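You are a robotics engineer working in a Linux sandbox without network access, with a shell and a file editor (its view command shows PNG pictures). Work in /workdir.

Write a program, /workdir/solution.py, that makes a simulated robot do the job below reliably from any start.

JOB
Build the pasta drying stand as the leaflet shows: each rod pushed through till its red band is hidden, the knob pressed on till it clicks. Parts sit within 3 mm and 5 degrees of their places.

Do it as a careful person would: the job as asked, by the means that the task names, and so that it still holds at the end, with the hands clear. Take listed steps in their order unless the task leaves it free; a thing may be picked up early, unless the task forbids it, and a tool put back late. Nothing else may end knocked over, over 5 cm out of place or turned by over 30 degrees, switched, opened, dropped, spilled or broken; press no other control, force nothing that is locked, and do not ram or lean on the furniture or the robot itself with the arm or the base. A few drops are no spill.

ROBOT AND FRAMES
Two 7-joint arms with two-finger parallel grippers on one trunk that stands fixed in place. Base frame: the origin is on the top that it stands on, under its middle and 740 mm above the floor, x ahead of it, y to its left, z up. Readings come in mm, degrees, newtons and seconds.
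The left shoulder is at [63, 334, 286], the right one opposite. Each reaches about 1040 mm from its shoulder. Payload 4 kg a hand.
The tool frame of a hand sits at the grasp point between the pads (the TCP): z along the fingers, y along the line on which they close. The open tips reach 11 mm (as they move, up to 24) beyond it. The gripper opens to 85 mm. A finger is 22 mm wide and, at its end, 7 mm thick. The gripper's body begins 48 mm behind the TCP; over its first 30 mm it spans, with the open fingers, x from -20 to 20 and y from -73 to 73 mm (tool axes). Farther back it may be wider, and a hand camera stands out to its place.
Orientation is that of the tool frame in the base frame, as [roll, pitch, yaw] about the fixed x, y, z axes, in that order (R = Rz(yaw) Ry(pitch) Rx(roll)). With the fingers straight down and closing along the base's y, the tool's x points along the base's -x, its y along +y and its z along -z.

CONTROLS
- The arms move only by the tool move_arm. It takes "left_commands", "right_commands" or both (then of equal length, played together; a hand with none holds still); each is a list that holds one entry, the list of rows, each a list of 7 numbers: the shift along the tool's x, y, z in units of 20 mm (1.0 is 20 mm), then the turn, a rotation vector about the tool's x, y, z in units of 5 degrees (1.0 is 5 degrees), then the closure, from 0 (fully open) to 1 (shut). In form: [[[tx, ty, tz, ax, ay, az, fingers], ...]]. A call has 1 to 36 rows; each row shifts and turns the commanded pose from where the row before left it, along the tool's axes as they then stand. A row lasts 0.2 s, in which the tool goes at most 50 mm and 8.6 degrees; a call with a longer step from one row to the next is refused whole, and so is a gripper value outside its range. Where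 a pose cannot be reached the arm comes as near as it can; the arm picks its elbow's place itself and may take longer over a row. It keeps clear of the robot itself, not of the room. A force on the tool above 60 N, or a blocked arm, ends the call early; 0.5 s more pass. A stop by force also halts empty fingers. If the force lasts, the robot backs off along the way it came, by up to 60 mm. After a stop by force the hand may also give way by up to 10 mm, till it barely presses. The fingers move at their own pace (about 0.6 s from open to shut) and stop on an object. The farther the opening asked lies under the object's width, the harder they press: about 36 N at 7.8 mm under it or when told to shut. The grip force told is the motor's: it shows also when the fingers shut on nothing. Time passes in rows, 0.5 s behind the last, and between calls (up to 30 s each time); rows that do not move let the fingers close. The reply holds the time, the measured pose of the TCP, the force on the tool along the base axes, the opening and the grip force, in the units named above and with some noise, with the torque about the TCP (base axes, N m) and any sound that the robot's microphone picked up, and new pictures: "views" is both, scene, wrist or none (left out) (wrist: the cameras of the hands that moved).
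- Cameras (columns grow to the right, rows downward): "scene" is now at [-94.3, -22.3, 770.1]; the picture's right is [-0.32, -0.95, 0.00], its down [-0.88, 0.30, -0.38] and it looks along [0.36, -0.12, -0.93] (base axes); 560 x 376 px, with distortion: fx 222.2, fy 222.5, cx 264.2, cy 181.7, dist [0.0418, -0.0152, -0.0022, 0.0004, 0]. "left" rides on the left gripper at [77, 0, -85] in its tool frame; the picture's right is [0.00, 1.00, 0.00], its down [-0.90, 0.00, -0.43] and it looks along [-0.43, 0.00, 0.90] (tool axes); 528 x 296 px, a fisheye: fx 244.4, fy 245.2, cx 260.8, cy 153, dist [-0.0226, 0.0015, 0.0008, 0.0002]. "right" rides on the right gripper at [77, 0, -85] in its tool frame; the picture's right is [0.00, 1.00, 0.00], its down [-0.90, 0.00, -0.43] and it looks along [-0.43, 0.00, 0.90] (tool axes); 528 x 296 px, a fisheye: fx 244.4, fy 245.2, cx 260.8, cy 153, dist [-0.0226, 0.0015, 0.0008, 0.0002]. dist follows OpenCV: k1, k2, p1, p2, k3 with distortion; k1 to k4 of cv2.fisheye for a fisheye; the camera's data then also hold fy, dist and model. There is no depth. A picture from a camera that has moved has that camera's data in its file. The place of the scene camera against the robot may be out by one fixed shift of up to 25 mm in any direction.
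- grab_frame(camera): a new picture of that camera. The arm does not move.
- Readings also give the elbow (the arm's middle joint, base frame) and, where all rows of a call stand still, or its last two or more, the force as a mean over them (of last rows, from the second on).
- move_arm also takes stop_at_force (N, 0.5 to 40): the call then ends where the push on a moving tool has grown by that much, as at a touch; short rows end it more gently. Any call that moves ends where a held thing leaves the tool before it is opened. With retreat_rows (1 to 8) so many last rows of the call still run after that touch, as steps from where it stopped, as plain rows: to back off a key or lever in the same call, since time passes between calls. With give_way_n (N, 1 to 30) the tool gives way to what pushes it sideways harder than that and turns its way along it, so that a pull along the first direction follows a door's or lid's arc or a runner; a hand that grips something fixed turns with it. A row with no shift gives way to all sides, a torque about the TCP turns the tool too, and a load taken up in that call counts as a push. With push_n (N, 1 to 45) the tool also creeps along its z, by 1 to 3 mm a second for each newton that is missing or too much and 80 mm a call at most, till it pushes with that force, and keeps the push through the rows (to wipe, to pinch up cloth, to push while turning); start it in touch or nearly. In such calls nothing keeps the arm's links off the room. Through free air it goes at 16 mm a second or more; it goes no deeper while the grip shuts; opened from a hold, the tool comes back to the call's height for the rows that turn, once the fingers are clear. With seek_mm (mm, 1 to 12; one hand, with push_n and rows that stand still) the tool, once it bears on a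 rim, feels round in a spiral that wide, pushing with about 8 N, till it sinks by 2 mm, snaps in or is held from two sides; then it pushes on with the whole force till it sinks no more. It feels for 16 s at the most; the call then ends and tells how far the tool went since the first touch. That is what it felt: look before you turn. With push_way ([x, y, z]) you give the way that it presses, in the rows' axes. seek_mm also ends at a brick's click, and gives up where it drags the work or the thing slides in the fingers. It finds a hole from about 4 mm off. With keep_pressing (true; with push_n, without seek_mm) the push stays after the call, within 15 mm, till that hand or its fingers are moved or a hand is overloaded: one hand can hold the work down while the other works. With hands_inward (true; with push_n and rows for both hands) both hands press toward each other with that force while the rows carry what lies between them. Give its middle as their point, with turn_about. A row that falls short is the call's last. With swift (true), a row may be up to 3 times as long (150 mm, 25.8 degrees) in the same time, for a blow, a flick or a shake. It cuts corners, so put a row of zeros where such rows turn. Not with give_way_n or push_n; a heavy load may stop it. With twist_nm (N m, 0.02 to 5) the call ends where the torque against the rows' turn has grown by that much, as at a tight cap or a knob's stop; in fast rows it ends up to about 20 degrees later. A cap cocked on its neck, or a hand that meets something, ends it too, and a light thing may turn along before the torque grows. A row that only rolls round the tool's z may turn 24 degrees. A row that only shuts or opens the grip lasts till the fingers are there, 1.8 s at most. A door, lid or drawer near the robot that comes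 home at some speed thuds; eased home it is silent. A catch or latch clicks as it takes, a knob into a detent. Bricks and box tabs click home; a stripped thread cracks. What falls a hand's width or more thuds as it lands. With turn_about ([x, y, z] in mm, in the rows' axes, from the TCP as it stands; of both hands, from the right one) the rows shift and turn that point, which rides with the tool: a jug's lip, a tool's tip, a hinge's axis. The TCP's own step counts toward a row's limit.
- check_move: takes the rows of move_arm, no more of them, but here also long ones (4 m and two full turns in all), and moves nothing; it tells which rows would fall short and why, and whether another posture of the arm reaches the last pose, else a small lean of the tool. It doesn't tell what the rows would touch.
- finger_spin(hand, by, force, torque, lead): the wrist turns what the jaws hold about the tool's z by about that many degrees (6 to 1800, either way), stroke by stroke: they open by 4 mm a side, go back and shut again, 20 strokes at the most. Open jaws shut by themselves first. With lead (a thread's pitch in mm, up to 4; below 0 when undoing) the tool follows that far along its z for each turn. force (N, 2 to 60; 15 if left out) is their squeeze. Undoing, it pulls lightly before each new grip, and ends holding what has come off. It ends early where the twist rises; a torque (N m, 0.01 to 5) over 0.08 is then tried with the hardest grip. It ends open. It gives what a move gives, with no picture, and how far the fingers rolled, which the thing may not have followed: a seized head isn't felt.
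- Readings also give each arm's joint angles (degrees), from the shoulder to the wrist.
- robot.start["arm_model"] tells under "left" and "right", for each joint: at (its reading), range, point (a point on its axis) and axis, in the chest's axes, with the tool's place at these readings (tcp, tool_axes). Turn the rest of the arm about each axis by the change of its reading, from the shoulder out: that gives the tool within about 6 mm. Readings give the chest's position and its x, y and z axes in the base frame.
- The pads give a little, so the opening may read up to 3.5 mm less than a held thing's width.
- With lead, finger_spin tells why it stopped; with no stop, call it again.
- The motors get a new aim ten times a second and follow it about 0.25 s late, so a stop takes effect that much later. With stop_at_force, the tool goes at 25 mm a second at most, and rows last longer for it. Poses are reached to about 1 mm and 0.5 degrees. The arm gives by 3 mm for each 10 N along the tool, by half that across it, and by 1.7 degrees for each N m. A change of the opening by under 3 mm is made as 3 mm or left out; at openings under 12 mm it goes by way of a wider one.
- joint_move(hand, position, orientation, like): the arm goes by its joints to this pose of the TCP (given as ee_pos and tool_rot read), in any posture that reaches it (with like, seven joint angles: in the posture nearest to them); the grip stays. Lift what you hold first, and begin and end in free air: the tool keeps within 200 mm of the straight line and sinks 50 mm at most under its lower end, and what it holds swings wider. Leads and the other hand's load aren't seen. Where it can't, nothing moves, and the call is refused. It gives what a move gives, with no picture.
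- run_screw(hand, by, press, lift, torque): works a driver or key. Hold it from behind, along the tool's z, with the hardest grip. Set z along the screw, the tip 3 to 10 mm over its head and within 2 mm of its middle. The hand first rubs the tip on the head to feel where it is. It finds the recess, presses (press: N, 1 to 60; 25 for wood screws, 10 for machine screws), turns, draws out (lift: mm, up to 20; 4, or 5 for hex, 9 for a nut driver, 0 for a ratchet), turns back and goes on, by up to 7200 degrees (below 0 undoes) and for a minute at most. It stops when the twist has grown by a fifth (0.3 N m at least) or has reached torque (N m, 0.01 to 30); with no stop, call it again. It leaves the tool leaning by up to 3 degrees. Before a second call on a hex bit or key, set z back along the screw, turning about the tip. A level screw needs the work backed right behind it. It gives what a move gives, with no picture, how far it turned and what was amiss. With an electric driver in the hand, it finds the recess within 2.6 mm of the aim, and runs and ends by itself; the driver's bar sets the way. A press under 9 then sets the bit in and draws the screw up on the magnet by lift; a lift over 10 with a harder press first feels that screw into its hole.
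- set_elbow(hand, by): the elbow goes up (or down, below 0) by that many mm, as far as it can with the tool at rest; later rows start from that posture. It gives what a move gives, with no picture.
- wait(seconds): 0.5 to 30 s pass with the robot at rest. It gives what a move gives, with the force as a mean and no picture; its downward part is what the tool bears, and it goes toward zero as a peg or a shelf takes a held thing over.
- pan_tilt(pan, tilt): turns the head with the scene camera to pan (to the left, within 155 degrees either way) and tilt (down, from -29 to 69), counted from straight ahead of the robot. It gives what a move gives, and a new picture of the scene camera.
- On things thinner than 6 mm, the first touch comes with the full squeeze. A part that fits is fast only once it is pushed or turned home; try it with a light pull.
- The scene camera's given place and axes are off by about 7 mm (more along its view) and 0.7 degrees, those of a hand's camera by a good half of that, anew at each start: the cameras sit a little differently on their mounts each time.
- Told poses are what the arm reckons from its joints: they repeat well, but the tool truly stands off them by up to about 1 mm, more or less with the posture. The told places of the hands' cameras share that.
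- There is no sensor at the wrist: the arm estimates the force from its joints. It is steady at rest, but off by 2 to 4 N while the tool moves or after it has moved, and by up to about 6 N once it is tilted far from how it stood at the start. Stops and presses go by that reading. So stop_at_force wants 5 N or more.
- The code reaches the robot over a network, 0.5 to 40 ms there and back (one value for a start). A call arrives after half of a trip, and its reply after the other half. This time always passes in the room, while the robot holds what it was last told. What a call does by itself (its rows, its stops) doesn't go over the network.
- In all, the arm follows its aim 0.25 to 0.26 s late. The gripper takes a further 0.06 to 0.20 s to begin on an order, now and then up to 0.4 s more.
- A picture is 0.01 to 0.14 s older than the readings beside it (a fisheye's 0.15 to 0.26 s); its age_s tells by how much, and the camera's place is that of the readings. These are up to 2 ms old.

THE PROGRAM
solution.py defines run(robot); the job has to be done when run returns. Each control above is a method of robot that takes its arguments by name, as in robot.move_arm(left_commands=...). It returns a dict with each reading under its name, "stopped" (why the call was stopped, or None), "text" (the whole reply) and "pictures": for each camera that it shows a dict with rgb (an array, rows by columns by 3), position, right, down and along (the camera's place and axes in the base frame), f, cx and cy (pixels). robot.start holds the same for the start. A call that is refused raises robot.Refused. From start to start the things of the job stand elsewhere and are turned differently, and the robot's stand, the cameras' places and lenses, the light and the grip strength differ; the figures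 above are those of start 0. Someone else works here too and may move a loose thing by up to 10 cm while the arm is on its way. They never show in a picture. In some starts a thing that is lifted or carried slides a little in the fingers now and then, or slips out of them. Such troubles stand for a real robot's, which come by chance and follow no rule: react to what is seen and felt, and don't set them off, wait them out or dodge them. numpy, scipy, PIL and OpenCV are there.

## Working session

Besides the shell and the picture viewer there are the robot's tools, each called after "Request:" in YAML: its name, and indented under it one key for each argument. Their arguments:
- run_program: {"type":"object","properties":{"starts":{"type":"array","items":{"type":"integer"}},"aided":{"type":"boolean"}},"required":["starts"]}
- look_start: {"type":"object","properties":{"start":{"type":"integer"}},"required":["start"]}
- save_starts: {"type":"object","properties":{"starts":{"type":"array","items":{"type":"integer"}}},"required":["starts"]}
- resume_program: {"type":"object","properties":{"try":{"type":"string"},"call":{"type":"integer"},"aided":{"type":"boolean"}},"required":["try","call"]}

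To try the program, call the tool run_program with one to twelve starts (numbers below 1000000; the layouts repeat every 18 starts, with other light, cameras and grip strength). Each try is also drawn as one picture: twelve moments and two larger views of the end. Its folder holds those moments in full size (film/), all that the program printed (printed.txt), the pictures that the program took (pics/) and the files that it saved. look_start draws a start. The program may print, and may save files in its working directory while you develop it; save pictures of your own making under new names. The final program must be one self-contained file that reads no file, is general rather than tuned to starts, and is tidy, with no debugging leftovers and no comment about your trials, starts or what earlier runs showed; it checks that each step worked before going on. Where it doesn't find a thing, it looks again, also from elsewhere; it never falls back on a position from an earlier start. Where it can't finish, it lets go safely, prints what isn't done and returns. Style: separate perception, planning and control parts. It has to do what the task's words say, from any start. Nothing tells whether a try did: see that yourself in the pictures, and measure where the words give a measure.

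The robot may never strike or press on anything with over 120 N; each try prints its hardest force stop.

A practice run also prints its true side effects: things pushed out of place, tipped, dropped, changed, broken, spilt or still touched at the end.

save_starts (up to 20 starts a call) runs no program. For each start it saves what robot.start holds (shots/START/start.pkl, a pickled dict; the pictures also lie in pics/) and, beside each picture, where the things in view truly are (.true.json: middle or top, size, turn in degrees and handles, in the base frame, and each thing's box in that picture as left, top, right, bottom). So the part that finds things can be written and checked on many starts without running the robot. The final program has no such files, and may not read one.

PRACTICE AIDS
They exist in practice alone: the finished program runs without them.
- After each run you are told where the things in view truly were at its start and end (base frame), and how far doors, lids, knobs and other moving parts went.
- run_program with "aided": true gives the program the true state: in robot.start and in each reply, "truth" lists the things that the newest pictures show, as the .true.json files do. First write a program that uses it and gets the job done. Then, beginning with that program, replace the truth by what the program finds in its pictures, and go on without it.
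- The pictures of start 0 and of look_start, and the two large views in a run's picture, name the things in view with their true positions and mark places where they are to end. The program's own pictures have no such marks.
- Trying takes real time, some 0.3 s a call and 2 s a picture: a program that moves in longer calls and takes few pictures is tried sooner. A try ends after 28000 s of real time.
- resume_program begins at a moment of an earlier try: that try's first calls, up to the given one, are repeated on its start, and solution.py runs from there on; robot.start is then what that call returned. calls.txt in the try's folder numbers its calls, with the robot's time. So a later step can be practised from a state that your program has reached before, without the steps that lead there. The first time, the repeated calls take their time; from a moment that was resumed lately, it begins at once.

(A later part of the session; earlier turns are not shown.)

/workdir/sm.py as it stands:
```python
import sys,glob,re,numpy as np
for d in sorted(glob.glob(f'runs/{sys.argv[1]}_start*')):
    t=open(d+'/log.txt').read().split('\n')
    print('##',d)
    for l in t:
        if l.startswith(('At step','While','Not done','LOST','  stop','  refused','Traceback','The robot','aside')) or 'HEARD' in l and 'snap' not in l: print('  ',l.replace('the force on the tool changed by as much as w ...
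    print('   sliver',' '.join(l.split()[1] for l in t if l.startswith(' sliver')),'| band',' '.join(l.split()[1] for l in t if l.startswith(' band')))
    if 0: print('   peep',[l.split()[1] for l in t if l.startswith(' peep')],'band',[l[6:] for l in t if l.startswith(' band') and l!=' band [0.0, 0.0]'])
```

Request:
run_program:
  starts: [144,145,146,147,148,149,150,151,152]

```text
start 144: the program ran to its end; ended at 963 s after 571 calls; force stops 0; side effects: none; picture: runs/037_start144/film.png
truly, at the start (base frame, mm): lower foot bar middle [212.0, -261.0, 15.0], turned 124.0 degrees; upper foot bar middle [192.0, -4.0, 15.0], turned -40.0 degrees; drilled post middle [319.0, 162.0, 27.0], turned 90.0 degrees; drying rod middle [325.0, -657.0, 18.0], turned 180.0 degrees; drying rod middle [246.0, -760.0, 6.0], turned 156.0 degrees; drying rod middle [325.0, -598.0, 18.0], turned 180.0 degrees; drying rod middle [325.0, -569.0, 18.0], turned 180.0 degrees; drying rod middle [325.0, -541.0, 18.0], turned 180.0 degrees; drying rod middle [325.0, -512.0, 18.0], turned 180.0 degrees; drying rod middle [325.0, -483.0, 18.0], turned 180.0 degrees; drying rod middle [325.0, -454.0, 18.0], turned 180.0 degrees; drying rod middle [423.0, -293.0, 6.0], turned -65.0 degrees; acorn knob middle [409.0, 70.0, 17.0], turned 48.0 degrees; leaflet middle [-71.0, -600.0, 133.0], turned 91.0 degrees
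truly, at the end (base frame, mm): lower foot bar middle [362.0, -146.0, 15.0], turned 128.0 degrees; upper foot bar middle [362.0, -146.0, 15.0], turned 38.0 degrees; drilled post middle [362.0, -146.0, 174.0], turned 126.0 degrees; drying rod middle [362.0, -145.0, 291.0], turned 86.0 degrees; drying rod middle [362.0, -146.0, 311.0], turned -74.0 degrees; drying rod middle [363.0, -146.0, 271.0], turned 67.0 degrees; drying rod middle [363.0, -146.0, 251.0], turned 46.0 degrees; drying rod middle [363.0, -146.0, 231.0], turned 27.0 degrees; drying rod middle [363.0, -146.0, 211.0], turned 7.0 degrees; drying rod middle [363.0, -146.0, 191.0], turned -13.0 degrees; drying rod middle [362.0, -146.0, 171.0], turned -34.0 degrees; drying rod middle [362.0, -146.0, 151.0], turned 127.0 degrees; acorn knob middle [362.0, -146.0, 353.0], turned 143.0 degrees; brood frame middle [235.0, 711.0, 65.0], turned 90.0 degrees
At step 1: the fingers missed the rod.
The stand is built.

start 145: the program ran to its end; ended at 986 s after 598 calls; force stops 0; side effects: none; picture: runs/037_start145/film.png
truly, at the start (base frame, mm): lower foot bar middle [312.0, 63.0, 15.0], turned -90.0 degrees; upper foot bar middle [142.0, 489.0, 15.0], turned 4.0 degrees; drilled post middle [269.0, 412.0, 27.0], turned 90.0 degrees; drying rod middle [275.0, -407.0, 18.0], turned 180.0 degrees; drying rod middle [275.0, -377.0, 18.0], turned 180.0 degrees; drying rod middle [275.0, -348.0, 18.0], turned 180.0 degrees; drying rod middle [315.0, -486.0, 6.0], turned 169.0 degrees; drying rod middle [275.0, -291.0, 18.0], turned 180.0 degrees; drying rod middle [275.0, -262.0, 18.0], turned 180.0 degrees; drying rod middle [275.0, -233.0, 18.0], turned 180.0 degrees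; drying rod middle [152.0, -97.0, 6.0], turned -180.0 degrees; drying rod middle [403.0, 17.0, 6.0], turned -105.0 degrees; acorn knob middle [228.0, 153.0, 17.0], turned 142.0 degrees
truly, at the end (base frame, mm): lower foot bar middle [246.0, 3.0, 15.0], turned -21.0 degrees; upper foot bar middle [246.0, 3.0, 15.0], turned -111.0 degrees; drilled post middle [246.0, 3.0, 174.0], turned -23.0 degrees; drying rod middle [245.0, 3.0, 271.0], turned 97.0 degrees; drying rod middle [246.0, 2.0, 251.0], turned 77.0 degrees; drying rod middle [246.0, 2.0, 231.0], turned 57.0 degrees; drying rod middle [247.0, 2.0, 291.0], turned 117.0 degrees; drying rod middle [247.0, 4.0, 211.0], turned 36.0 degrees; drying rod middle [246.0, 3.0, 191.0], turned 17.0 degrees; drying rod middle [246.0, 3.0, 171.0], turned -3.0 degrees; drying rod middle [247.0, 2.0, 311.0], turned 138.0 degrees; drying rod middle [246.0, 3.0, 151.0], turned -23.0 degrees; acorn knob middle [246.0, 3.0, 353.0], turned -34.0 degrees
At step 1: the rod is not where it was.
At step 12: the rod is not where it was.
The stand is built.

start 146: the program ran to its end; ended at 841 s after 504 calls; force stops 0; side effects: none; picture: runs/037_start146/film.png
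truly, at the start (base frame, mm): lower foot bar middle [248.0, -190.0, 15.0], turned 74.0 degrees; upper foot bar middle [216.0, 62.0, 15.0], turned 170.0 degrees; drilled post middle [319.0, 162.0, 27.0], turned 90.0 degrees; drying rod middle [325.0, -657.0, 18.0], turned 180.0 degrees; drying rod middle [325.0, -627.0, 18.0], turned 180.0 degrees; drying rod middle [325.0, -598.0, 18.0], turned 180.0 degrees; drying rod middle [325.0, -569.0, 18.0], turned 180.0 degrees; drying rod middle [325.0, -541.0, 18.0], turned 180.0 degrees; drying rod middle [325.0, -512.0, 18.0], turned 180.0 degrees; drying rod middle [325.0, -483.0, 18.0], turned 180.0 degrees; drying rod middle [325.0, -734.0, 6.0], turned -6.0 degrees; drying rod middle [440.0, -312.0, 6.0], turned 67.0 degrees; acorn knob middle [455.0, -64.0, 17.0], turned 45.0 degrees
truly, at the end (base frame, mm): lower foot bar middle [306.0, -94.0, 15.0], turned 145.0 degrees; upper foot bar middle [306.0, -94.0, 15.0], turned -125.0 degrees; drilled post middle [306.0, -94.0, 174.0], turned -36.0 degrees; drying rod middle [306.0, -94.0, 291.0], turned 105.0 degrees; drying rod middle [307.0, -93.0, 251.0], turned 64.0 degrees; drying rod middle [306.0, -93.0, 271.0], turned 84.0 degrees; drying rod middle [307.0, -94.0, 211.0], turned 24.0 degrees; drying rod middle [307.0, -94.0, 231.0], turned 45.0 degrees; drying rod middle [306.0, -94.0, 191.0], turned 4.0 degrees; drying rod middle [306.0, -94.0, 171.0], turned -16.0 degrees; drying rod middle [307.0, -94.0, 311.0], turned -56.0 degrees; drying rod middle [307.0, -94.0, 151.0], turned 144.0 degrees; acorn knob middle [306.0, -94.0, 353.0], turned -17.0 degrees; brood frame middle [235.0, 711.0, 65.0], turned 90.0 degrees
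The stand is built.

start 147: the program ran to its end; ended at 926 s after 563 calls; force stops 0; side effects: none; picture: runs/037_start147/film.png
truly, at the start (base frame, mm): lower foot bar middle [222.0, -181.0, 15.0], turned -70.0 degrees; upper foot bar middle [270.0, 72.0, 15.0], turned -7.0 degrees; drilled post middle [319.0, 162.0, 27.0], turned 90.0 degrees; drying rod middle [325.0, -657.0, 18.0], turned 180.0 degrees; drying rod middle [325.0, -626.0, 18.0], turned -180.0 degrees; drying rod middle [325.0, -597.0, 18.0], turned -180.0 degrees; drying rod middle [325.0, -568.0, 18.0], turned -180.0 degrees; drying rod middle [325.0, -541.0, 18.0], turned 180.0 degrees; drying rod middle [325.0, -512.0, 18.0], turned 180.0 degrees; drying rod middle [325.0, -483.0, 18.0], turned 180.0 degrees; drying rod middle [325.0, -454.0, 18.0], turned 180.0 degrees; drying rod middle [325.0, -425.0, 18.0], turned -180.0 degrees; acorn knob middle [367.0, -293.0, 17.0], turned -21.0 degrees
truly, at the end (base frame, mm): lower foot bar middle [246.0, -82.0, 15.0], turned -22.0 degrees; upper foot bar middle [246.0, -82.0, 15.0], turned 68.0 degrees; drilled post middle [246.0, -82.0, 174.0], turned -24.0 degrees; drying rod middle [246.0, -81.0, 311.0], turned 135.0 degrees; drying rod middle [245.0, -81.0, 291.0], turned 116.0 degrees; drying rod middle [246.0, -81.0, 271.0], turned 94.0 degrees; drying rod middle [246.0, -82.0, 231.0], turned 56.0 degrees; drying rod middle [247.0, -82.0, 251.0], turned 76.0 degrees; drying rod middle [247.0, -81.0, 211.0], turned 35.0 degrees; drying rod middle [246.0, -82.0, 191.0], turned 15.0 degrees; drying rod middle [246.0, -82.0, 171.0], turned -4.0 degrees; drying rod middle [246.0, -82.0, 151.0], turned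 -24.0 degrees; acorn knob middle [246.0, -81.0, 353.0], turned 8.0 degrees; brood frame middle [235.0, 711.0, 65.0], turned 90.0 degrees
At step 5: the right arm was stopped on its way (stopped in row 6 (right hand): the held thing left the tool; the commanded pose is now the measured one).
LOST rod [ 457.9 -437.6  210.7]
The stand is built.

start 148: the program ran to its end; ended at 894 s after 531 calls; force stops 0; side effects: none; picture: runs/037_start148/film.png
truly, at the start (base frame, mm): lower foot bar middle [180.0, -237.0, 15.0], turned 88.0 degrees; upper foot bar middle [194.0, 30.0, 15.0], turned 16.0 degrees; drilled post middle [219.0, 162.0, 27.0], turned 90.0 degrees; drying rod middle [225.0, -657.0, 18.0], turned 180.0 degrees; drying rod middle [222.0, -761.0, 6.0], turned 167.0 degrees; drying rod middle [225.0, -598.0, 18.0], turned 180.0 degrees; drying rod middle [225.0, -569.0, 18.0], turned 180.0 degrees; drying rod middle [225.0, -541.0, 18.0], turned 180.0 degrees; drying rod middle [225.0, -512.0, 18.0], turned 180.0 degrees; drying rod middle [225.0, -483.0, 18.0], turned 180.0 degrees; drying rod middle [324.0, -206.0, 6.0], turned 116.0 degrees; drying rod middle [225.0, -425.0, 18.0], turned 180.0 degrees; acorn knob middle [10.0, -168.0, 17.0], turned 30.0 degrees
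truly, at the end (base frame, mm): lower foot bar middle [279.0, -89.0, 15.0], turned 147.0 degrees; upper foot bar middle [279.0, -89.0, 15.0], turned -123.0 degrees; drilled post middle [279.0, -89.0, 174.0], turned -34.0 degrees; drying rod middle [279.0, -89.0, 271.0], turned 86.0 degrees; drying rod middle [278.0, -88.0, 291.0], turned 106.0 degrees; drying rod middle [279.0, -88.0, 251.0], turned 66.0 degrees; drying rod middle [280.0, -89.0, 231.0], turned 46.0 degrees; drying rod middle [279.0, -89.0, 211.0], turned 26.0 degrees; drying rod middle [279.0, -88.0, 191.0], turned 6.0 degrees; drying rod middle [279.0, -89.0, 171.0], turned -14.0 degrees; drying rod middle [279.0, -89.0, 311.0], turned -54.0 degrees; drying rod middle [279.0, -88.0, 151.0], turned -34.0 degrees; acorn knob middle [279.0, -89.0, 353.0], turned 29.0 degrees; brood frame middle [135.0, 711.0, 65.0], turned 90.0 degrees
At step 1: the rod is not where it was.
The stand is built.

start 149: the program ran to its end; ended at 851 s after 524 calls; force stops 0; side effects: none; picture: runs/037_start149/film.png
truly, at the start (base frame, mm): lower foot bar middle [243.0, -50.0, 15.0], turned -112.0 degrees; upper foot bar middle [275.0, 164.0, 15.0], turned 4.0 degrees; drilled post middle [269.0, 262.0, 27.0], turned 90.0 degrees; drying rod middle [162.0, -658.0, 6.0], turned 22.0 degrees; drying rod middle [275.0, -527.0, 18.0], turned 180.0 degrees; drying rod middle [275.0, -498.0, 18.0], turned 180.0 degrees; drying rod middle [211.0, -468.0, 16.0], turned 0.0 degrees; drying rod middle [275.0, -441.0, 18.0], turned 180.0 degrees; drying rod middle [275.0, -412.0, 18.0], turned 180.0 degrees; drying rod middle [275.0, -383.0, 18.0], turned 180.0 degrees; drying rod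 middle [275.0, -354.0, 18.0], turned 180.0 degrees; drying rod middle [275.0, -325.0, 18.0], turned 180.0 degrees; acorn knob middle [335.0, -257.0, 17.0], turned -67.0 degrees
truly, at the end (base frame, mm): lower foot bar middle [303.0, -20.0, 15.0], turned -31.0 degrees; upper foot bar middle [303.0, -20.0, 15.0], turned -121.0 degrees; drilled post middle [303.0, -20.0, 174.0], turned -33.0 degrees; drying rod middle [303.0, -20.0, 311.0], turned -53.0 degrees; drying rod middle [303.0, -20.0, 271.0], turned 87.0 degrees; drying rod middle [304.0, -20.0, 251.0], turned 67.0 degrees; drying rod middle [304.0, -20.0, 291.0], turned -73.0 degrees; drying rod middle [302.0, -20.0, 231.0], turned 47.0 degrees; drying rod middle [303.0, -20.0, 211.0], turned 27.0 degrees; drying rod middle [303.0, -20.0, 191.0], turned 7.0 degrees; drying rod middle [304.0, -20.0, 171.0], turned -13.0 degrees; drying rod middle [303.0, -19.0, 151.0], turned -33.0 degrees; acorn knob middle [303.0, -20.0, 353.0], turned -39.0 degrees
At step 12: the fingers missed the rod.
The stand is built.

start 150: the program ran to its end; ended at 926 s after 547 calls; force stops 0; side effects: none; picture: runs/037_start150/film.png
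truly, at the start (base frame, mm): lower foot bar middle [193.0, -135.0, 15.0], turned 160.0 degrees; upper foot bar middle [276.0, 126.0, 15.0], turned 172.0 degrees; drilled post middle [219.0, 212.0, 27.0], turned 90.0 degrees; drying rod middle [225.0, -607.0, 18.0], turned 180.0 degrees; drying rod middle [225.0, -577.0, 18.0], turned 180.0 degrees; drying rod middle [225.0, -548.0, 18.0], turned 180.0 degrees; drying rod middle [225.0, -519.0, 18.0], turned 180.0 degrees; drying rod middle [241.0, -695.0, 6.0], turned -5.0 degrees; drying rod middle [225.0, -462.0, 18.0], turned 180.0 degrees; drying rod middle [225.0, -433.0, 18.0], turned 180.0 degrees; drying rod middle [225.0, -404.0, 18.0], turned 180.0 degrees; drying rod middle [242.0, -245.0, 6.0], turned -2.0 degrees; acorn knob middle [165.0, -21.0, 17.0], turned 155.0 degrees; leaflet middle [-110.0, -595.0, 133.0], turned 86.0 degrees
truly, at the end (base frame, mm): lower foot bar middle [273.0, -89.0, 15.0], turned 147.0 degrees; upper foot bar middle [273.0, -89.0, 15.0], turned 57.0 degrees; drilled post middle [273.0, -89.0, 174.0], turned -34.0 degrees; drying rod middle [272.0, -89.0, 271.0], turned 86.0 degrees; drying rod middle [272.0, -89.0, 291.0], turned 107.0 degrees; drying rod middle [273.0, -90.0, 251.0], turned 67.0 degrees; drying rod middle [273.0, -90.0, 231.0], turned 46.0 degrees; drying rod middle [273.0, -89.0, 311.0], turned -54.0 degrees; drying rod middle [273.0, -89.0, 211.0], turned 27.0 degrees; drying rod middle [272.0, -89.0, 191.0], turned 6.0 degrees; drying rod middle [272.0, -89.0, 171.0], turned -14.0 degrees; drying rod middle [272.0, -90.0, 151.0], turned 146.0 degrees; acorn knob middle [273.0, -89.0, 353.0], turned 150.0 degrees
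At step 2: the upper foot bar has slipped in the fingers.
The stand is built.

start 151: the program ran to its end; ended at 971 s after 567 calls; force stops 0; side effects: none; picture: runs/037_start151/film.png
truly, at the start (base frame, mm): lower foot bar middle [171.0, -208.0, 15.0], turned 102.0 degrees; upper foot bar middle [212.0, 32.0, 15.0], turned -16.0 degrees; drilled post middle [219.0, 162.0, 27.0], turned 90.0 degrees; drying rod middle [247.0, -717.0, 6.0], turned 11.0 degrees; drying rod middle [225.0, -627.0, 18.0], turned 180.0 degrees; drying rod middle [225.0, -598.0, 18.0], turned 180.0 degrees; drying rod middle [225.0, -569.0, 18.0], turned 180.0 degrees; drying rod middle [225.0, -541.0, 18.0], turned 180.0 degrees; drying rod middle [225.0, -512.0, 18.0], turned 180.0 degrees; drying rod middle [225.0, -483.0, 18.0], turned 180.0 degrees; drying rod middle [225.0, -454.0, 18.0], turned 180.0 degrees; drying rod middle [225.0, -425.0, 18.0], turned 180.0 degrees; acorn knob middle [303.0, -194.0, 17.0], turned -13.0 degrees
truly, at the end (base frame, mm): lower foot bar middle [278.0, -122.0, 15.0], turned 143.0 degrees; upper foot bar middle [278.0, -122.0, 15.0], turned 53.0 degrees; drilled post middle [278.0, -122.0, 174.0], turned -39.0 degrees; drying rod middle [279.0, -122.0, 311.0], turned -59.0 degrees; drying rod middle [278.0, -121.0, 291.0], turned 101.0 degrees; drying rod middle [278.0, -121.0, 251.0], turned 62.0 degrees; drying rod middle [278.0, -121.0, 271.0], turned 81.0 degrees; drying rod middle [279.0, -121.0, 231.0], turned 43.0 degrees; drying rod middle [278.0, -121.0, 171.0], turned -18.0 degrees; drying rod middle [278.0, -122.0, 211.0], turned 22.0 degrees; drying rod middle [278.0, -122.0, 191.0],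 turned 2.0 degrees; drying rod middle [278.0, -122.0, 151.0], turned -39.0 degrees; acorn knob middle [278.0, -122.0, 353.0], turned -54.0 degrees; brood frame middle [135.0, 711.0, 65.0], turned 90.0 degrees
At step 5: the fingers met something at the rod.
At step 5: the post does not stand where it should.
The stand is built.

start 152: the program ran to its end; ended at 849 s after 533 calls; force stops 0; side effects: none; picture: runs/037_start152/film.png
truly, at the start (base frame, mm): lower foot bar middle [165.0, -232.0, 15.0], turned -1.0 degrees; upper foot bar middle [236.0, -2.0, 15.0], turned 134.0 degrees; drilled post middle [269.0, 162.0, 27.0], turned 90.0 degrees; drying rod middle [275.0, -657.0, 18.0], turned 180.0 degrees; drying rod middle [275.0, -627.0, 18.0], turned 180.0 degrees; drying rod middle [260.0, -754.0, 6.0], turned -153.0 degrees; drying rod middle [275.0, -569.0, 18.0], turned 180.0 degrees; drying rod middle [275.0, -541.0, 18.0], turned 180.0 degrees; drying rod middle [275.0, -512.0, 18.0], turned 180.0 degrees; drying rod middle [275.0, -483.0, 18.0], turned 180.0 degrees; drying rod middle [275.0, -454.0, 18.0], turned 180.0 degrees; drying rod middle [293.0, -356.0, 6.0], turned 3.0 degrees; acorn knob middle [360.0, -150.0, 17.0], turned 90.0 degrees
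truly, at the end (base frame, mm): lower foot bar middle [322.0, -177.0, 15.0], turned 123.0 degrees; upper foot bar middle [323.0, -177.0, 15.0], turned -147.0 degrees; drilled post middle [323.0, -177.0, 174.0], turned -58.0 degrees; drying rod middle [322.0, -176.0, 291.0], turned 83.0 degrees; drying rod middle [324.0, -177.0, 271.0], turned 62.0 degrees; drying rod middle [323.0, -177.0, 311.0], turned 102.0 degrees; drying rod middle [323.0, -178.0, 251.0], turned 42.0 degrees; drying rod middle [323.0, -178.0, 231.0], turned 22.0 degrees; drying rod middle [324.0, -177.0, 191.0], turned -18.0 degrees; drying rod middle [322.0, -178.0, 211.0], turned 2.0 degrees; drying rod middle [323.0, -177.0, 171.0], turned -37.0 degrees; drying rod middle [322.0, -178.0, 151.0], turned 122.0 degrees; acorn knob middle [323.0, -177.0, 353.0], turned 56.0 degrees
The stand is built.
```

```bash
cd /workdir && python3 sm.py 037 && grep -n -E "not ready|  gap|blocked" runs/037_start*/log.txt | cut -c1-120
```

```text
## runs/037_start144
   aside rod [360.  30.   6.]
   At step 1: the fingers missed the rod.
   aside rod [360.  30.   6.]
     refused right [  6.  32. -17. 104.  67. -18.  33.] 80.0
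     refused left [ 28.   1.   3. 133. -16.  25.  21.] 80.0
     refused left [ 36.   5.  -0. 128.   1. -15. 101.] 80.0
   sliver 2.11 1.28 1.04 1.86 1.69 1.26 1.52 1.64 1.77 1.86 | band 0.63 1.73 1.95 1.93 1.63 1.75 1.53 1.68 1.33
## runs/037_start145
   aside rod [ 204. -522.    6.]
     refused right [ 81. -19.  90. 137.  35.  34. 156.] 80.0
   At step 1: the rod is not where it was.
   aside knob [288. 258.  17.]
   aside rod [ 240. -486.    6.]
   At step 12: the rod is not where it was.
   sliver 1.66 1.49 0.78 1.68 0.94 0.61 1.69 0.81 0.56 | band 1.33 1.01 0.73 1.17 1.55 1.12 1.56 1.28 0.18
## runs/037_start146
   aside knob [456. 246.  17.]
   sliver 1.82 0.83 1.44 1.29 1.87 0.81 1.65 1.14 0.99 | band 1.1 0.66 1.32 1.79 1.75 2.55 1.85 0.94 1.31
## runs/037_start147
     stop right stopped in row 6 (right hand): the held thing left the tool; the commanded pose is now the measured one 91.85 39.27 [-0.7 -0.9 -1.2] 0.0 
   At step 5: the right arm was stopped on its way (stopped in row 6 (right hand): the held thing left the tool; the commanded pose is now the measured o
   LOST rod [ 457.9 -437.6  210.7]
     stop left stopped in row 6 (left hand): F 12.09 0.52 [-1.6 -0.9 -1.1] 33.5 878.8
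   sliver 1.15 1.4 1.03 2.26 1.86 0.93 0.58 1.09 1.99 1.92 | band 1.08 1.18 0.88 2.0 1.26 1.21 1.48 1.97 1.7
## runs/037_start148
   aside rod [ 192. -798.    6.]
   At step 1: the rod is not where it was.
     refused left [ 24.  29.  -8. 127.  57. -38.  44.] 80.0
     stop right stopped in row 10 (right hand): F 6.66 0.33 [ 2.3 -1.8  1.2] 11.5 765.3
   sliver 1.27 1.61 1.13 1.19 1.18 1.28 1.39 1.82 1.13 | band 1.13 1.33 0.79 1.2 1.53 1.15 1.11 1.63 0.94
## runs/037_start149
   At step 12: the fingers missed the rod.
   sliver 0.94 1.86 0.84 1.66 0.31 0.6 1.84 1.97 1.6 1.56 | band 0.47 2.03 1.51 1.94 0.87 2.11 1.83 1.59 1.57
## runs/037_start150
   aside knob [300. 294.  17.]
   At step 2: the upper foot bar has slipped in the fingers.
   sliver 1.06 1.33 1.15 1.38 1.47 1.2 0.96 0.73 0.47 | band 1.59 0.55 0.43 1.35 1.5 0.96 0.59 0.94 1.96
## runs/037_start151
   aside knob [ 360. -366.   17.]
     stop right stopped in row 6 (right hand): F 4.25 0.19 [ 0.8 -0.8  0.3] 28.7 313.0
     stop right stopped in row 1 (right hand): F 4.22 0.38 [ 2.  -0.7  0.4] 28.7 314.0
   At step 5: the fingers met something at the rod.
   At step 5: the post does not stand where it should.
   sliver 0.68 1.06 0.67 0.96 1.15 1.18 1.66 1.31 0.9 | band 0.7 0.58 1.06 0.96 1.47 1.4 1.87 1.38 1.08
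## runs/037_start152
   aside knob [372.  54.  17.]
   sliver 1.15 1.8 1.67 0.93 1.02 1.72 2.06 1.93 2.14 1.4 | band 2.11 1.2 2.08 0.76 1.77 1.84 2.34 1.56 2.05
runs/037_start144/log.txt:46:  gap [24.61]
runs/037_start144/log.txt:48:  gap [24.66]
runs/037_start144/log.txt:243:  gap [19.45]
runs/037_start144/log.txt:245:  gap [18.12]
runs/037_start145/log.txt:55:  gap [34.74]
runs/037_start145/log.txt:57:  gap [34.42]
runs/037_start145/log.txt:255:not ready left
runs/037_start145/log.txt:257:  gap [26.49]
runs/037_start145/log.txt:259:  gap [26.65]
runs/037_start146/log.txt:29:  gap [16.35]
runs/037_start146/log.txt:31:  gap [16.49]
runs/037_start146/log.txt:204:  gap [24.52]
runs/037_start146/log.txt:206:  gap [24.71]
runs/037_start147/log.txt:34:  gap [29.44]
runs/037_start147/log.txt:36:  gap [29.29]
runs/037_start147/log.txt:239:  gap [20.47]
runs/037_start147/log.txt:241:  gap [19.65]
runs/037_start147/log.txt:248:  gap [23.28]
runs/037_start147/log.txt:250:  gap [23.31]
runs/037_start148/log.txt:40:  gap [17.69]
runs/037_start148/log.txt:42:  gap [18.11]
runs/037_start148/log.txt:221:  gap [23.17]
runs/037_start148/log.txt:223:  gap [23.01]
runs/037_start149/log.txt:23:  gap [18.83]
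runs/037_start149/log.txt:25:  gap [19.48]
runs/037_start149/log.txt:212:  gap [3.21]
runs/037_start149/log.txt:214:  gap [3.48]
runs/037_start150/log.txt:41:  gap [26.22]
runs/037_start150/log.txt:43:  gap [26.15]
runs/037_start150/log.txt:227:  gap [19.33]
runs/037_start150/log.txt:229:  gap [18.96]
runs/037_start151/log.txt:30:  gap [16.96]
runs/037_start151/log.txt:32:  gap [17.67]
runs/037_start151/log.txt:236:  gap [26.39]
runs/037_start151/log.txt:238:  gap [26.42]
runs/037_start152/log.txt:29:  gap [12.05]
runs/037_start152/log.txt:31:  gap [11.87]
runs/037_start152/log.txt:221:  gap [24.36]
runs/037_start152/log.txt:223:  gap [24.56]
```

```bash
cd /workdir && grep -n -B14 -A25 "fingers met something" runs/037_start151/log.txt | cut -c1-220; echo ......; grep -n -B10 -A12 "has slipped" runs/037_start150/log.txt | cut -c1-220
```

```text
47- rod [-0.22 -0.32  0.22  0.05 -0.19  0.  ] 59/87 14/14 8/10 | 53/81 26/50
48- peep 7.19 -6.79 [-1.4 -1.  -1.5]
49-  settle -1.23
50-  settle 0.01
51- sliver 0.68
52- band 0.7
53-== step 4 done at 287.4 cpu 68
54-steady -21.23 [ 275.57 -124.11  220.16] 163.39 -0.64
55- post [-0.44  1.28  0.28] [-0.06 -0.   -1.58] 61/92 74/84
56- post [0.7  0.42 0.72] [-0.11 -0.12  1.02] 41/66 39/63
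57-take rod right [ 224. -454.   18.] 19.55 29 305.0
58-check rod [1.3  6.66 1.49] 65/66 7/7 10/10
59-  stop right stopped in row 6 (right hand): the force on the tool changed by as much as was asked; the commanded pose now lies on the row's line, as far along as the tool got 4.25 0.19 [ 0.8 -0.8  0.3] 28.7 313.0
60-  stop right stopped in row 1 (right hand): the force on the tool changed by as much as was asked; the commanded pose now lies on the row's line, as far along as the tool got 4.22 0.38 [ 2.  -0.7  0.4] 28.7 314.0
61:At step 5: the fingers met something at the rod.
62-== TROUBLE 1 at 315.1
63-  swing left [-25.   1.   0. 118. -19.  78. 121.] None
64-feet [ 1.01  2.26  0.01 -0.    0.01  1.97] 0.92
65-found [('rod', 223, -476, 21, 0.96), ('rod', 225, -447, 21, 0.96), ('rod', 247, -718, 8, 0.94), ('rod', 224, -628, 19, 0.73), ('rod', 225, -513, 19, 0.72), ('rod', 224, -541, 17, 0.71), ('rod', 224, -570, 18, 0.67), (
66-steady -3.29 [ 274.21 -121.13  220.17] 163.39 -0.64
67- post [-0.72 -1.75  0.35] [ 0.5  -0.17 -9.96] 26/93 34/70
68-At step 5: the post does not stand where it should.
69-== TROUBLE 2 at 365.0
70-feet [-0.01  0.14  0.   -0.01  0.01 -0.05] 0.94
71-found [('rod', 225, -447, 21, 0.97), ('rod', 223, -476, 21, 0.96), ('rod', 246, -718, 9, 0.92), ('rod', 225, -513, 19, 0.72), ('rod', 224, -541, 17, 0.7), ('rod', 224, -628, 18, 0.68), ('rod', 224, -599, 18, 0.65), ('
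72-steady -3.24 [ 274.03 -121.15  220.17] 163.39 -0.64
73-  swing right [  1.  23.  33.  94. -13.  67.  13.] None
74-  swing left [ 14.   2. -37.  84.  36.  71.  67.] None
75-  swing left [ 23.   3. -36.  78.  44.  73.  82.] None
76- post [1.53 0.32 0.3 ] [-0.11 -0.06  0.47] 55/95 75/84
77- post [0.26 0.26 0.66] [-0.23 -0.16 -0.24] 43/66 39/64
78-take rod right [ 225. -513.   19.] 23.06 22 423.3
79-check rod [-0.43  0.46 -0.21] 68/68 7/7 10/10
80- hold [ 0.88  0.81  1.1  -0.21 -2.34  0.35] 21/24 7/7 11.6
81- hold [ 0.15  0.38  0.36 -0.05  0.8  -0.17] 14/23 7/7 11.6
82-pivot 0.75 61.99
83- rod [ 0.44 -0.16 -1.28  0.03  0.54 -0.05] 76/107 11/11 2/10 | 43/70 39/64
84- rod [ 0.22 -0.17 -0.    0.03 -0.04  0.01] 149/186 18/19 10/20 | 86/133 79/128
85- rod [ 0.13 -0.09  0.04  0.02 -0.04 -0.02] 224/264 18/19 16/30 | 125/198 118/191
86- rod [-0.25 -0.22 -0.52  0.04  0.16  0.05] 59/85 14/14 8/10 | 47/80 24/50
......
11-  swing left [70. 37. -1. 97.  1. 45. 20.] None
12-  swing left [63. 39. -1. 93.  1. 48. 98.] None
13-  swing left [ 59.  41.   0.  90.  -0.  49. 151.] None
14- hold [-3.04  0.48 -0.24 -0.06 -0.38 -0.01] 56/57 18/28 50.0
15-check lower foot bar [-0.05  0.21 -0.  ] 75/88 28/28
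16-== step 1 done at 136.0 cpu 52
17-take upper foot bar right [277. 126.  15.] 0.0 74 136.0
18-check upper foot bar [-1.88 -1.03 -0.  ] 73/91 27/28
19- hold [ 5.14  0.57  2.17  0.06  0.31 -0.28] 44/89 0/28 50.0
20- hold [ 2.46 -0.83 -7.28 -0.3  -9.9   2.34] 22/74 0/28 50.0
21:At step 2: the upper foot bar has slipped in the fingers.
22-== TROUBLE 1 at 157.6
23-found [('lower', 279, -89, 15, 0.91), ('upper', 226, 133, 15, 0.86), ('post', 219, 212, 26, 0.91), ('rod', 243, -245, 6, 0.97), ('rod', 225, -520, 17, 0.97), ('rod', 225, -434, 16, 0.97), ('rod', 225, -404, 16, 0.96),
24-== step 1 done at 200.9 cpu 63
25-take upper foot bar right [226. 133.  15.] 0.0 60 200.9
26-check upper foot bar [-1.44 -1.24 -0.  ] 71/90 28/28
27- hold [-0.15  0.59  0.75  0.14  0.16 -0.5 ] 36/72 28/28 50.0
28- upper [-0.76  0.19 64.72 -0.11 -0.68 -0.37] 40/64 22/28 89/117 0/28
29- upper [ 0.72  0.07 23.59  0.08  0.26  0.09] 45/63 23/28 89/117 7/28
30- upper [ 0.38 -1.8  -0.71 -0.06 -0.09  0.01] 45/64 28/28 91/117 11/28
31-== step 2 done at 236.0 cpu 64
32-take post left [219. 212.  26.] 4.8 62 236.0
33-check post [2.06 0.45 0.12] 94/105 15/30 61/61
```

```bash
cd /workdir && ls runs/037_start151/pics | head -100 | tr '\n' ' '; cat mont.py; cat ov.py; grep -n "grab_frame" runs/037_start151/calls.txt | sed -n 20,50p | cut -c1-100
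```

```text
000_left.json 000_left.png 000_right.json 000_right.png 000_scene.json 000_scene.png 004_left.json 004_left.png 006_left.json 006_left.png 009_left.json 009_left.png 011_right.json 011_right.png 014_right.json 014_right.png 017_right.json 017_right.png 020_left.json 020_left.png 027_left.json 027_left.png 032_left.json 032_left.png 038_left.json 038_left.png 042_left.json 042_left.png 049_left.json 049_left.png 052_left.json 052_left.png 058_left.json 058_left.png 062_right.json 062_right.png 069_right.json 069_right.png 072_right.json 072_right.png 074_right.json 074_right.png 077_right.json 077_right.png 083_left.json 083_left.png 089_left.json 089_left.png 093_left.json 093_left.png 095_right.json 095_right.png 098_right.json 098_right.png 100_right.json 100_right.png 106_left.json 106_left.png 107_right.json 107_right.png 112_left.json 112_left.png 123_left.json 123_left.png 126_right.json 126_right.png 132_right.json 132_right.png 134_right.json 134_right.png 135_left.json 135_left.png 138_left.json 138_left.png 140_left.json 140_left.png 144_right.json 144_right.png 145_left.json 145_left.png 147_left.json 147_left.png 151_left.json 151_left.png 154_left.json 154_left.png 158_left.json 158_left.png 169_left.json 169_left.png 171_right.json 171_right.png 180_left.json 180_left.png 183_left.json 183_left.png 186_left.json 186_left.png 188_right.json 188_right.png import sys,cv2,numpy as np
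out,cols,scale=sys.argv[1],int(sys.argv[2]),float(sys.argv[3])
ims=[]
for f in sys.argv[4:]:
    im=cv2.imread(f); im=cv2.resize(im,None,fx=scale,fy=scale,interpolation=cv2.INTER_CUBIC)
    cv2.putText(im,f.split('/')[-1][:-4],(3,14),0,0.5,(0,255,255),1); ims.append(im)
h=max(i.shape[0] for i in ims); w=max(i.shape[1] for i in ims)
ims=[np.pad(i,((0,h-i.shape[0]),(0,w-i.shape[1]),(0,0))) for i in ims]
while len(ims)%cols: ims.append(np.zeros_like(ims[0]))
cv2.imwrite(out,np.vstack([np.hstack(ims[i:i+cols]) for i in range(0,len(ims),cols)]))
exec(open('/workdir/dev.py').read())
def overlay(fit,out,scale=3,crop=None,cols=2):
    ims=[]
    for vi,v in enumerate(fit.views):
        im=cv2.resize(np.uint8(v.rgb[...,::-1]*(0.55+0.45*v.clear[...,None])),None,fx=scale,fy=scale,interpolation=cv2.INTER_CUBIC)
        for m in fit.matches:
            if m.view is not v or not len(m.points): continue
            p=copy.copy(m.part)
            L=fit.base_in_camera(v,m.part)@m.part.pose
            px=v.pixels(apply(L,m.points)); miss=((px-m.edges)*m.normals).sum(1)+fit.change[fit.slots[v]][6]
            for q,f,e in zip(px,m.found,miss):
                c=(0,255,0) if f and abs(e)<0.5 else (0,255,255) if f and abs(e)<0.9 else (0,0,255) if f else (255,0,255)
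                cv2.circle(im,tuple(np.int32(((q+0.5)*scale-0.5)*16)),20,c,-1,cv2.LINE_AA,4)
        if crop is not None:
            c=crop[vi] if isinstance(crop,list) else crop
            im=im[c[1]*scale:c[3]*scale,c[0]*scale:c[2]*scale]
        ims.append(im)
    h=max(i.shape[0] for i in ims); w=max(i.shape[1] for i in ims)
    ims=[np.pad(i,((0,h-i.shape[0]),(0,w-i.shape[1]),(0,0))) for i in ims]
    cols=min(cols,len(ims))
    while len(ims)%cols: ims.append(np.zeros_like(ims[0]))
    cv2.imwrite(out,np.vstack([np.hstack(ims[i:i+cols]) for i in range(0,len(ims),cols)]))
def d6(T): return np.r_[T[:3,3],rotation_vector(T[:3,:3])].round(2)
def refresh(views):
    for v in views: v.table,v.wood,v.warm,v.brown,v.red=v.materials()
    return views
66:66 166.1 s grab_frame
72:72 174.4 s grab_frame
75:75 183.2 s grab_frame
77:77 186.6 s grab_frame
79:79 192.3 s grab_frame
81:81 194.6 s grab_frame
86:86 204.4 s grab_frame
87:87 204.5 s grab_frame
91:91 230.9 s grab_frame
101:101 247.3 s grab_frame
103:103 251.4 s grab_frame
109:109 258.9 s grab_frame
111:111 263.0 s grab_frame
112:112 263.1 s grab_frame
114:114 265.1 s grab_frame
116:116 266.6 s grab_frame
120:120 273.8 s grab_frame
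121:121 273.9 s grab_frame
123:123 278.9 s grab_frame
126:126 281.4 s grab_frame
129:129 284.5 s grab_frame
133:133 289.8 s grab_frame
143:143 305.0 s grab_frame
145:145 309.2 s grab_frame
153:153 324.3 s grab_frame
156:156 329.3 s grab_frame
158:158 333.2 s grab_frame
160:160 339.4 s grab_frame
162:162 343.1 s grab_frame
164:164 347.1 s grab_frame
168:168 365.0 s grab_frame
```

```bash
cd /workdir && P=runs/037_start151/pics; ls $P | grep png | sed -n 44,64p | tr '\n' ' '; python3 mont.py tmp/m.png 2 1.4 $P/126_right.png $P/171_right.png $P/186_left.png $P/158_left.png $P/194_right.png $P/199_left.png 2>&1 | tail -1
```

```text
158_left.png 169_left.png 171_right.png 180_left.png 183_left.png 186_left.png 188_right.png 190_right.png 192_right.png 197_left.png 199_left.png 202_left.png 204_left.png 206_right.png 208_right.png 210_right.png 216_left.png 227_left.png 229_right.png 235_right.png 237_right.png 
```

```bash
cd /workdir && P=runs/037_start151/pics; python3 mont.py tmp/m.png 2 1.4 $P/126_right.png $P/171_right.png $P/197_left.png $P/216_left.png 2>&1 | tail -1
```

```text
(no output)
```

View /workdir/tmp/m.png

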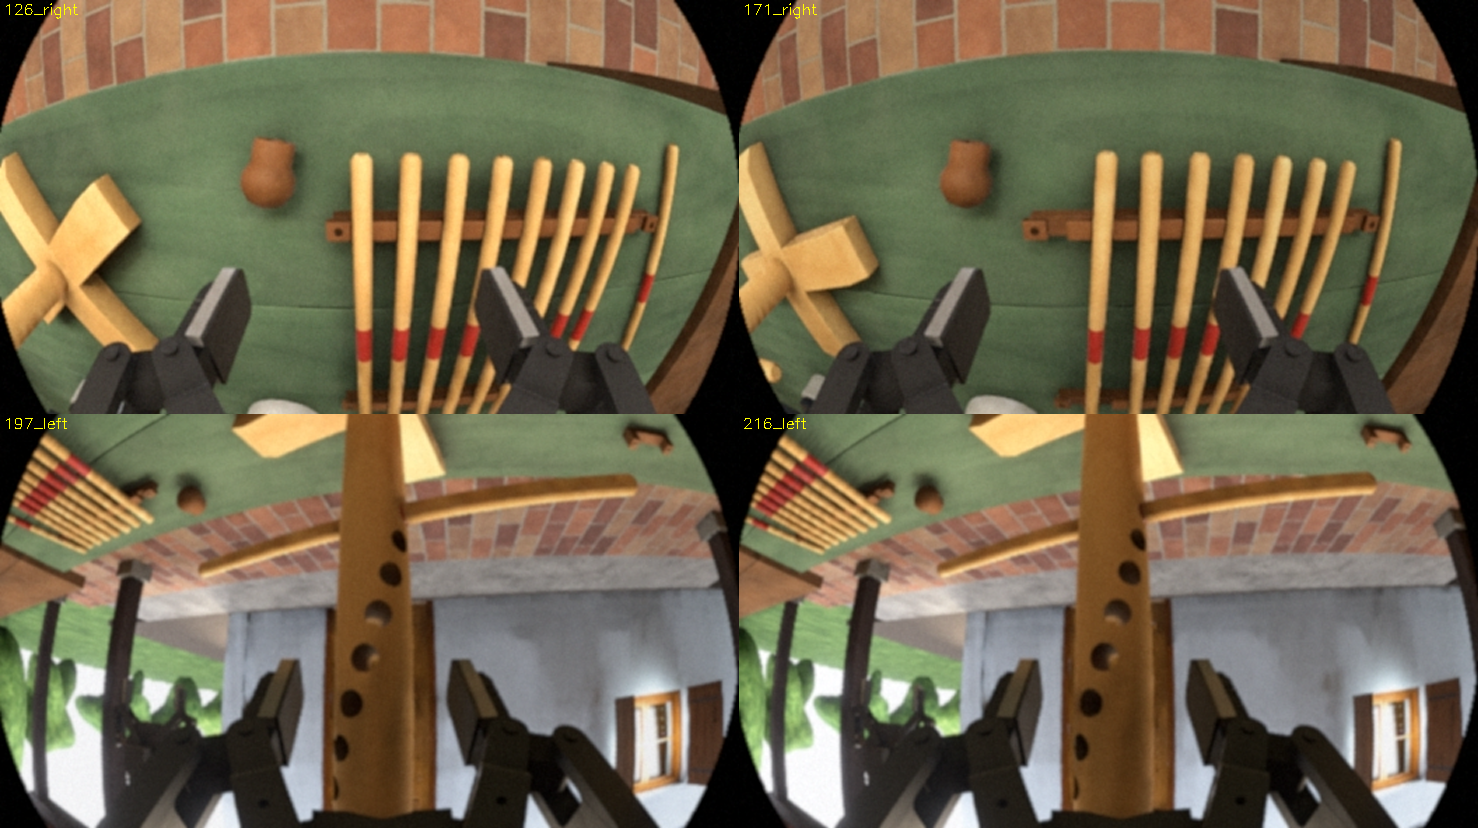

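```bash
cd /workdir && grep -A2 -E "^take rod" runs/037_start151/log.txt | grep -v "^--" | cut -c1-140; grep -E "^found" runs/037_start151/log.txt | cut -c1-500; grep -E "^ post" runs/037_start151/log.txt
```

```text
take rod right [ 224. -425.   18.] 17.81 22 247.3
check rod [ 0.38 -0.17  0.41] 68/68 7/7 10/10
 hold [-0.26  0.72  0.08 -0.14 -0.52  0.16] 18/26 7/7 11.6
take rod right [ 224. -454.   18.] 19.55 29 305.0
check rod [1.3  6.66 1.49] 65/66 7/7 10/10
  stop right stopped in row 6 (right hand): the force on the tool changed by as much as was asked; the commanded pose now lies on the row's 
take rod right [ 225. -513.   19.] 23.06 22 423.3
check rod [-0.43  0.46 -0.21] 68/68 7/7 10/10
 hold [ 0.88  0.81  1.1  -0.21 -2.34  0.35] 21/24 7/7 11.6
take rod right [ 225. -447.   21.] 19.3 22 479.4
check rod [0.53 0.01 0.47] 65/66 7/7 10/10
 hold [-0.23  0.66  0.67 -0.18 -1.91  0.24] 18/23 7/7 11.6
take rod right [ 223. -476.   21.] 21.05 36 541.5
check rod [-0.68  2.29  0.13] 66/66 7/7 10/10
 hold [ 0.4   0.64 -0.42 -0.17 -1.59  0.21] 20/23 7/7 11.6
take rod right [ 224. -541.   17.] 24.77 22 599.2
check rod [0.69 0.57 0.59] 67/68 7/7 10/10
 hold [ 1.14  0.87 -0.13 -0.14 -2.17 -0.15] 19/25 7/7 11.6
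take rod right [ 224. -599.   18.] 28.22 22 657.3
check rod [-0.11  0.86  0.09] 69/70 7/7 10/10
 hold [-0.32  0.73  0.62 -0.14 -0.   -0.06] 21/27 7/7 11.6
take rod right [ 224. -570.   16.] 26.46 36 713.7
check rod [ 0.4  -0.12  0.71] 67/68 7/7 10/10
 hold [-0.08  0.8  -0.64 -0.18 -1.71  0.22] 18/26 7/7 11.6
take rod right [ 224. -628.   18.] 29.95 36 772.5
check rod [ 0.5  -0.17  0.05] 70/70 7/7 10/10
 hold [ 0.42  0.61  0.35 -0.12 -1.62  0.07] 20/27 7/7 11.6
take rod right [ 246. -718.    9.] 34.37 36 829.7
check rod [-1.77  0.08 -1.47] 72/72 7/7 10/10
 hold [ 1.73  0.69  0.77 -0.14 -0.94  0.18] 21/29 7/7 11.9
found [('lower', 171, -209, 15, 0.89), ('upper', 212, 31, 15, 0.68), ('post', 219, 161, 27, 0.86), ('rod', 224, -483, 17, 0.96), ('rod', 224, -454, 18, 0.96), ('rod', 247, -718, 8, 0.95), ('rod', 224, -425, 18, 0.95), ('rod', 224, -512, 16, 0.83), ('rod', 225, -628, 20, 0.78), ('rod', 224, -541, 17, 0.74), ('rod', 224, -569, 18, 0.66), ('rod', 224, -599, 18, 0.64), ('knob', 299, -193, 17, 0.94)]
found [('rod', 223, -476, 21, 0.96), ('rod', 225, -447, 21, 0.96), ('rod', 247, -718, 8, 0.94), ('rod', 224, -628, 19, 0.73), ('rod', 225, -513, 19, 0.72), ('rod', 224, -541, 17, 0.71), ('rod', 224, -570, 18, 0.67), ('rod', 224, -599, 19, 0.62), ('knob', 360, -369, 17, 0.9)]
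found [('rod', 225, -447, 21, 0.97), ('rod', 223, -476, 21, 0.96), ('rod', 246, -718, 9, 0.92), ('rod', 225, -513, 19, 0.72), ('rod', 224, -541, 17, 0.7), ('rod', 224, -628, 18, 0.68), ('rod', 224, -599, 18, 0.65), ('rod', 224, -570, 16, 0.65), ('knob', 360, -369, 17, 0.97)]
 post [-0.39 -0.23  0.25] [ 0.   -0.09 -0.2 ] 142/198 0/60 78/84
 post [2.66 1.41 0.21] [-0.06  0.04 -0.66] 87/98 70/84
 post [0.22 0.08 0.79] [ 0.04 -0.29  0.68] 47/69 40/64
 post [-0.44  1.28  0.28] [-0.06 -0.   -1.58] 61/92 74/84
 post [0.7  0.42 0.72] [-0.11 -0.12  1.02] 41/66 39/63
 post [-0.72 -1.75  0.35] [ 0.5  -0.17 -9.96] 26/93 34/70
 post [1.53 0.32 0.3 ] [-0.11 -0.06  0.47] 55/95 75/84
 post [0.26 0.26 0.66] [-0.23 -0.16 -0.24] 43/66 39/64
 post [0.16 1.05 0.28] [-0.06  0.   -1.26] 65/89 73/84
 post [0.33 0.33 0.81] [-0.18 -0.35  1.28] 36/63 39/64
 post [-0.68  2.11  0.28] [-0.05  0.02 -0.71] 67/88 64/84
 post [-0.01  0.37  0.75] [-0.07 -0.1   0.81] 34/60 41/63
 post [-0.45  0.71  0.3 ] [-0.03  0.01 -1.84] 49/76 60/70
 post [0.82 0.52 0.82] [-0.25 -0.32  1.72] 30/58 41/64
 post [0.33 1.33 0.27] [-0.09  0.01 -0.7 ] 49/66 45/56
 post [0.07 0.38 0.67] [-0.08 -0.08  0.41] 26/55 36/56
 post [0.37 1.27 0.23] [-0.07  0.02 -1.42] 34/58 35/42
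 post [-0.01  0.26  0.7 ] [-0.04 -0.01  1.15] 31/53 33/42
 post [1.77 0.69 0.21] [-0.04  0.01 -0.9 ] 37/53 27/28
 post [0.12 0.08 0.63] [-0.03 -0.04  1.06] 28/48 28/28
 post [2.21 0.24 0.16] [-0.09 -0.01 -1.39] 31/49 12/14
 post [ 0.31 -0.28  0.54] [0.3  0.15 0.86] 19/45 14/14
```

```bash
cd /workdir && P=runs/037_start151/pics; cat $P/126_right.json | tr -d ' \n'; echo; cat $P/171_right.json| tr -d ' \n'; echo; awk '$1>303 && $1<317' runs/037_start151/joints.txt | cut -c1-250; python3 mont.py tmp/m.png 2 1.4 $P/011_right.png $P/188_right.png $P/014_right.png $P/190_right.png
```

```text
{"position":[427.5,-426.0,207.3],"right":[-0.0048,-1.0,0.0036],"down":[-0.9048,0.0059,0.4259],"along":[-0.4259,-0.0012,-0.9048],"f":244.4,"cx":260.8,"cy":153.0,"fy":245.2,"dist":[-0.0226,0.0015,0.0008,0.0002],"model":"fisheye","age_s":0.177}
{"position":[427.4,-455.2,207.1],"right":[-0.008,-1.0,-0.001],"down":[-0.9031,0.0068,0.4294],"along":[-0.4294,0.0043,-0.9031],"f":244.4,"cx":260.8,"cy":153.0,"fy":245.2,"dist":[-0.0226,0.0015,0.0008,0.0002],"model":"fisheye","age_s":0.2}
305.0 [276.3, -120.9, 220.1] [102.6, 26.4, 15.1, 115.1, 66.6, 45.2, 54.4] [340.4, -232.4, 248.6] [24.0, 2.5, 4.6, 115.6, 0.5, 61.8, -79.8] 37.7 29.9 
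309.2 [276.3, -120.9, 220.1] [102.6, 26.4, 15.1, 115.1, 66.6, 45.2, 54.4] [351.3, -454.1, 123.0] [-42.5, 20.2, -23.9, 124.9, 13.2, 37.3, 8.9] 37.7 85.3 
311.0 [276.3, -120.9, 220.1] [102.6, 26.4, 15.1, 115.1, 66.6, 45.1, 54.4] [353.2, -456.4, 58.4] [-35.7, 29.6, -16.2, 127.9, 19.0, 25.5, 0.0] 37.7 28.7 
313.0 [276.3, -120.9, 220.1] [102.6, 26.4, 15.1, 115.1, 66.6, 45.1, 54.4] [354.1, -456.7, 37.4] [-33.3, 32.7, -13.3, 128.8, 20.9, 21.2, -1.7] 37.7 28.7 stopped in row 6 (right hand): the force on the tool changed by as muc
314.0 [276.3, -120.9, 220.1] [102.6, 26.4, 15.1, 115.1, 66.6, 45.1, 54.4] [353.6, -456.6, 37.4] [-33.0, 32.6, -13.1, 129.1, 21.0, 20.8, -1.9] 37.7 28.7 stopped in row 1 (right hand): the force on the tool changed by as muc
315.1 [276.3, -120.8, 220.1] [102.6, 26.4, 15.1, 115.1, 66.7, 45.1, 54.4] [353.4, -457.0, 123.1] [-40.7, 20.7, -21.6, 123.6, 12.1, 38.7, 6.3] 37.7 28.7 
316.4 [276.3, -120.8, 220.1] [102.6, 26.4, 15.1, 115.1, 66.7, 45.1, 54.4] [353.9, -457.1, 122.8] [-40.7, 20.9, -21.6, 123.4, 12.0, 38.8, 6.4] 58.0 28.7 
```

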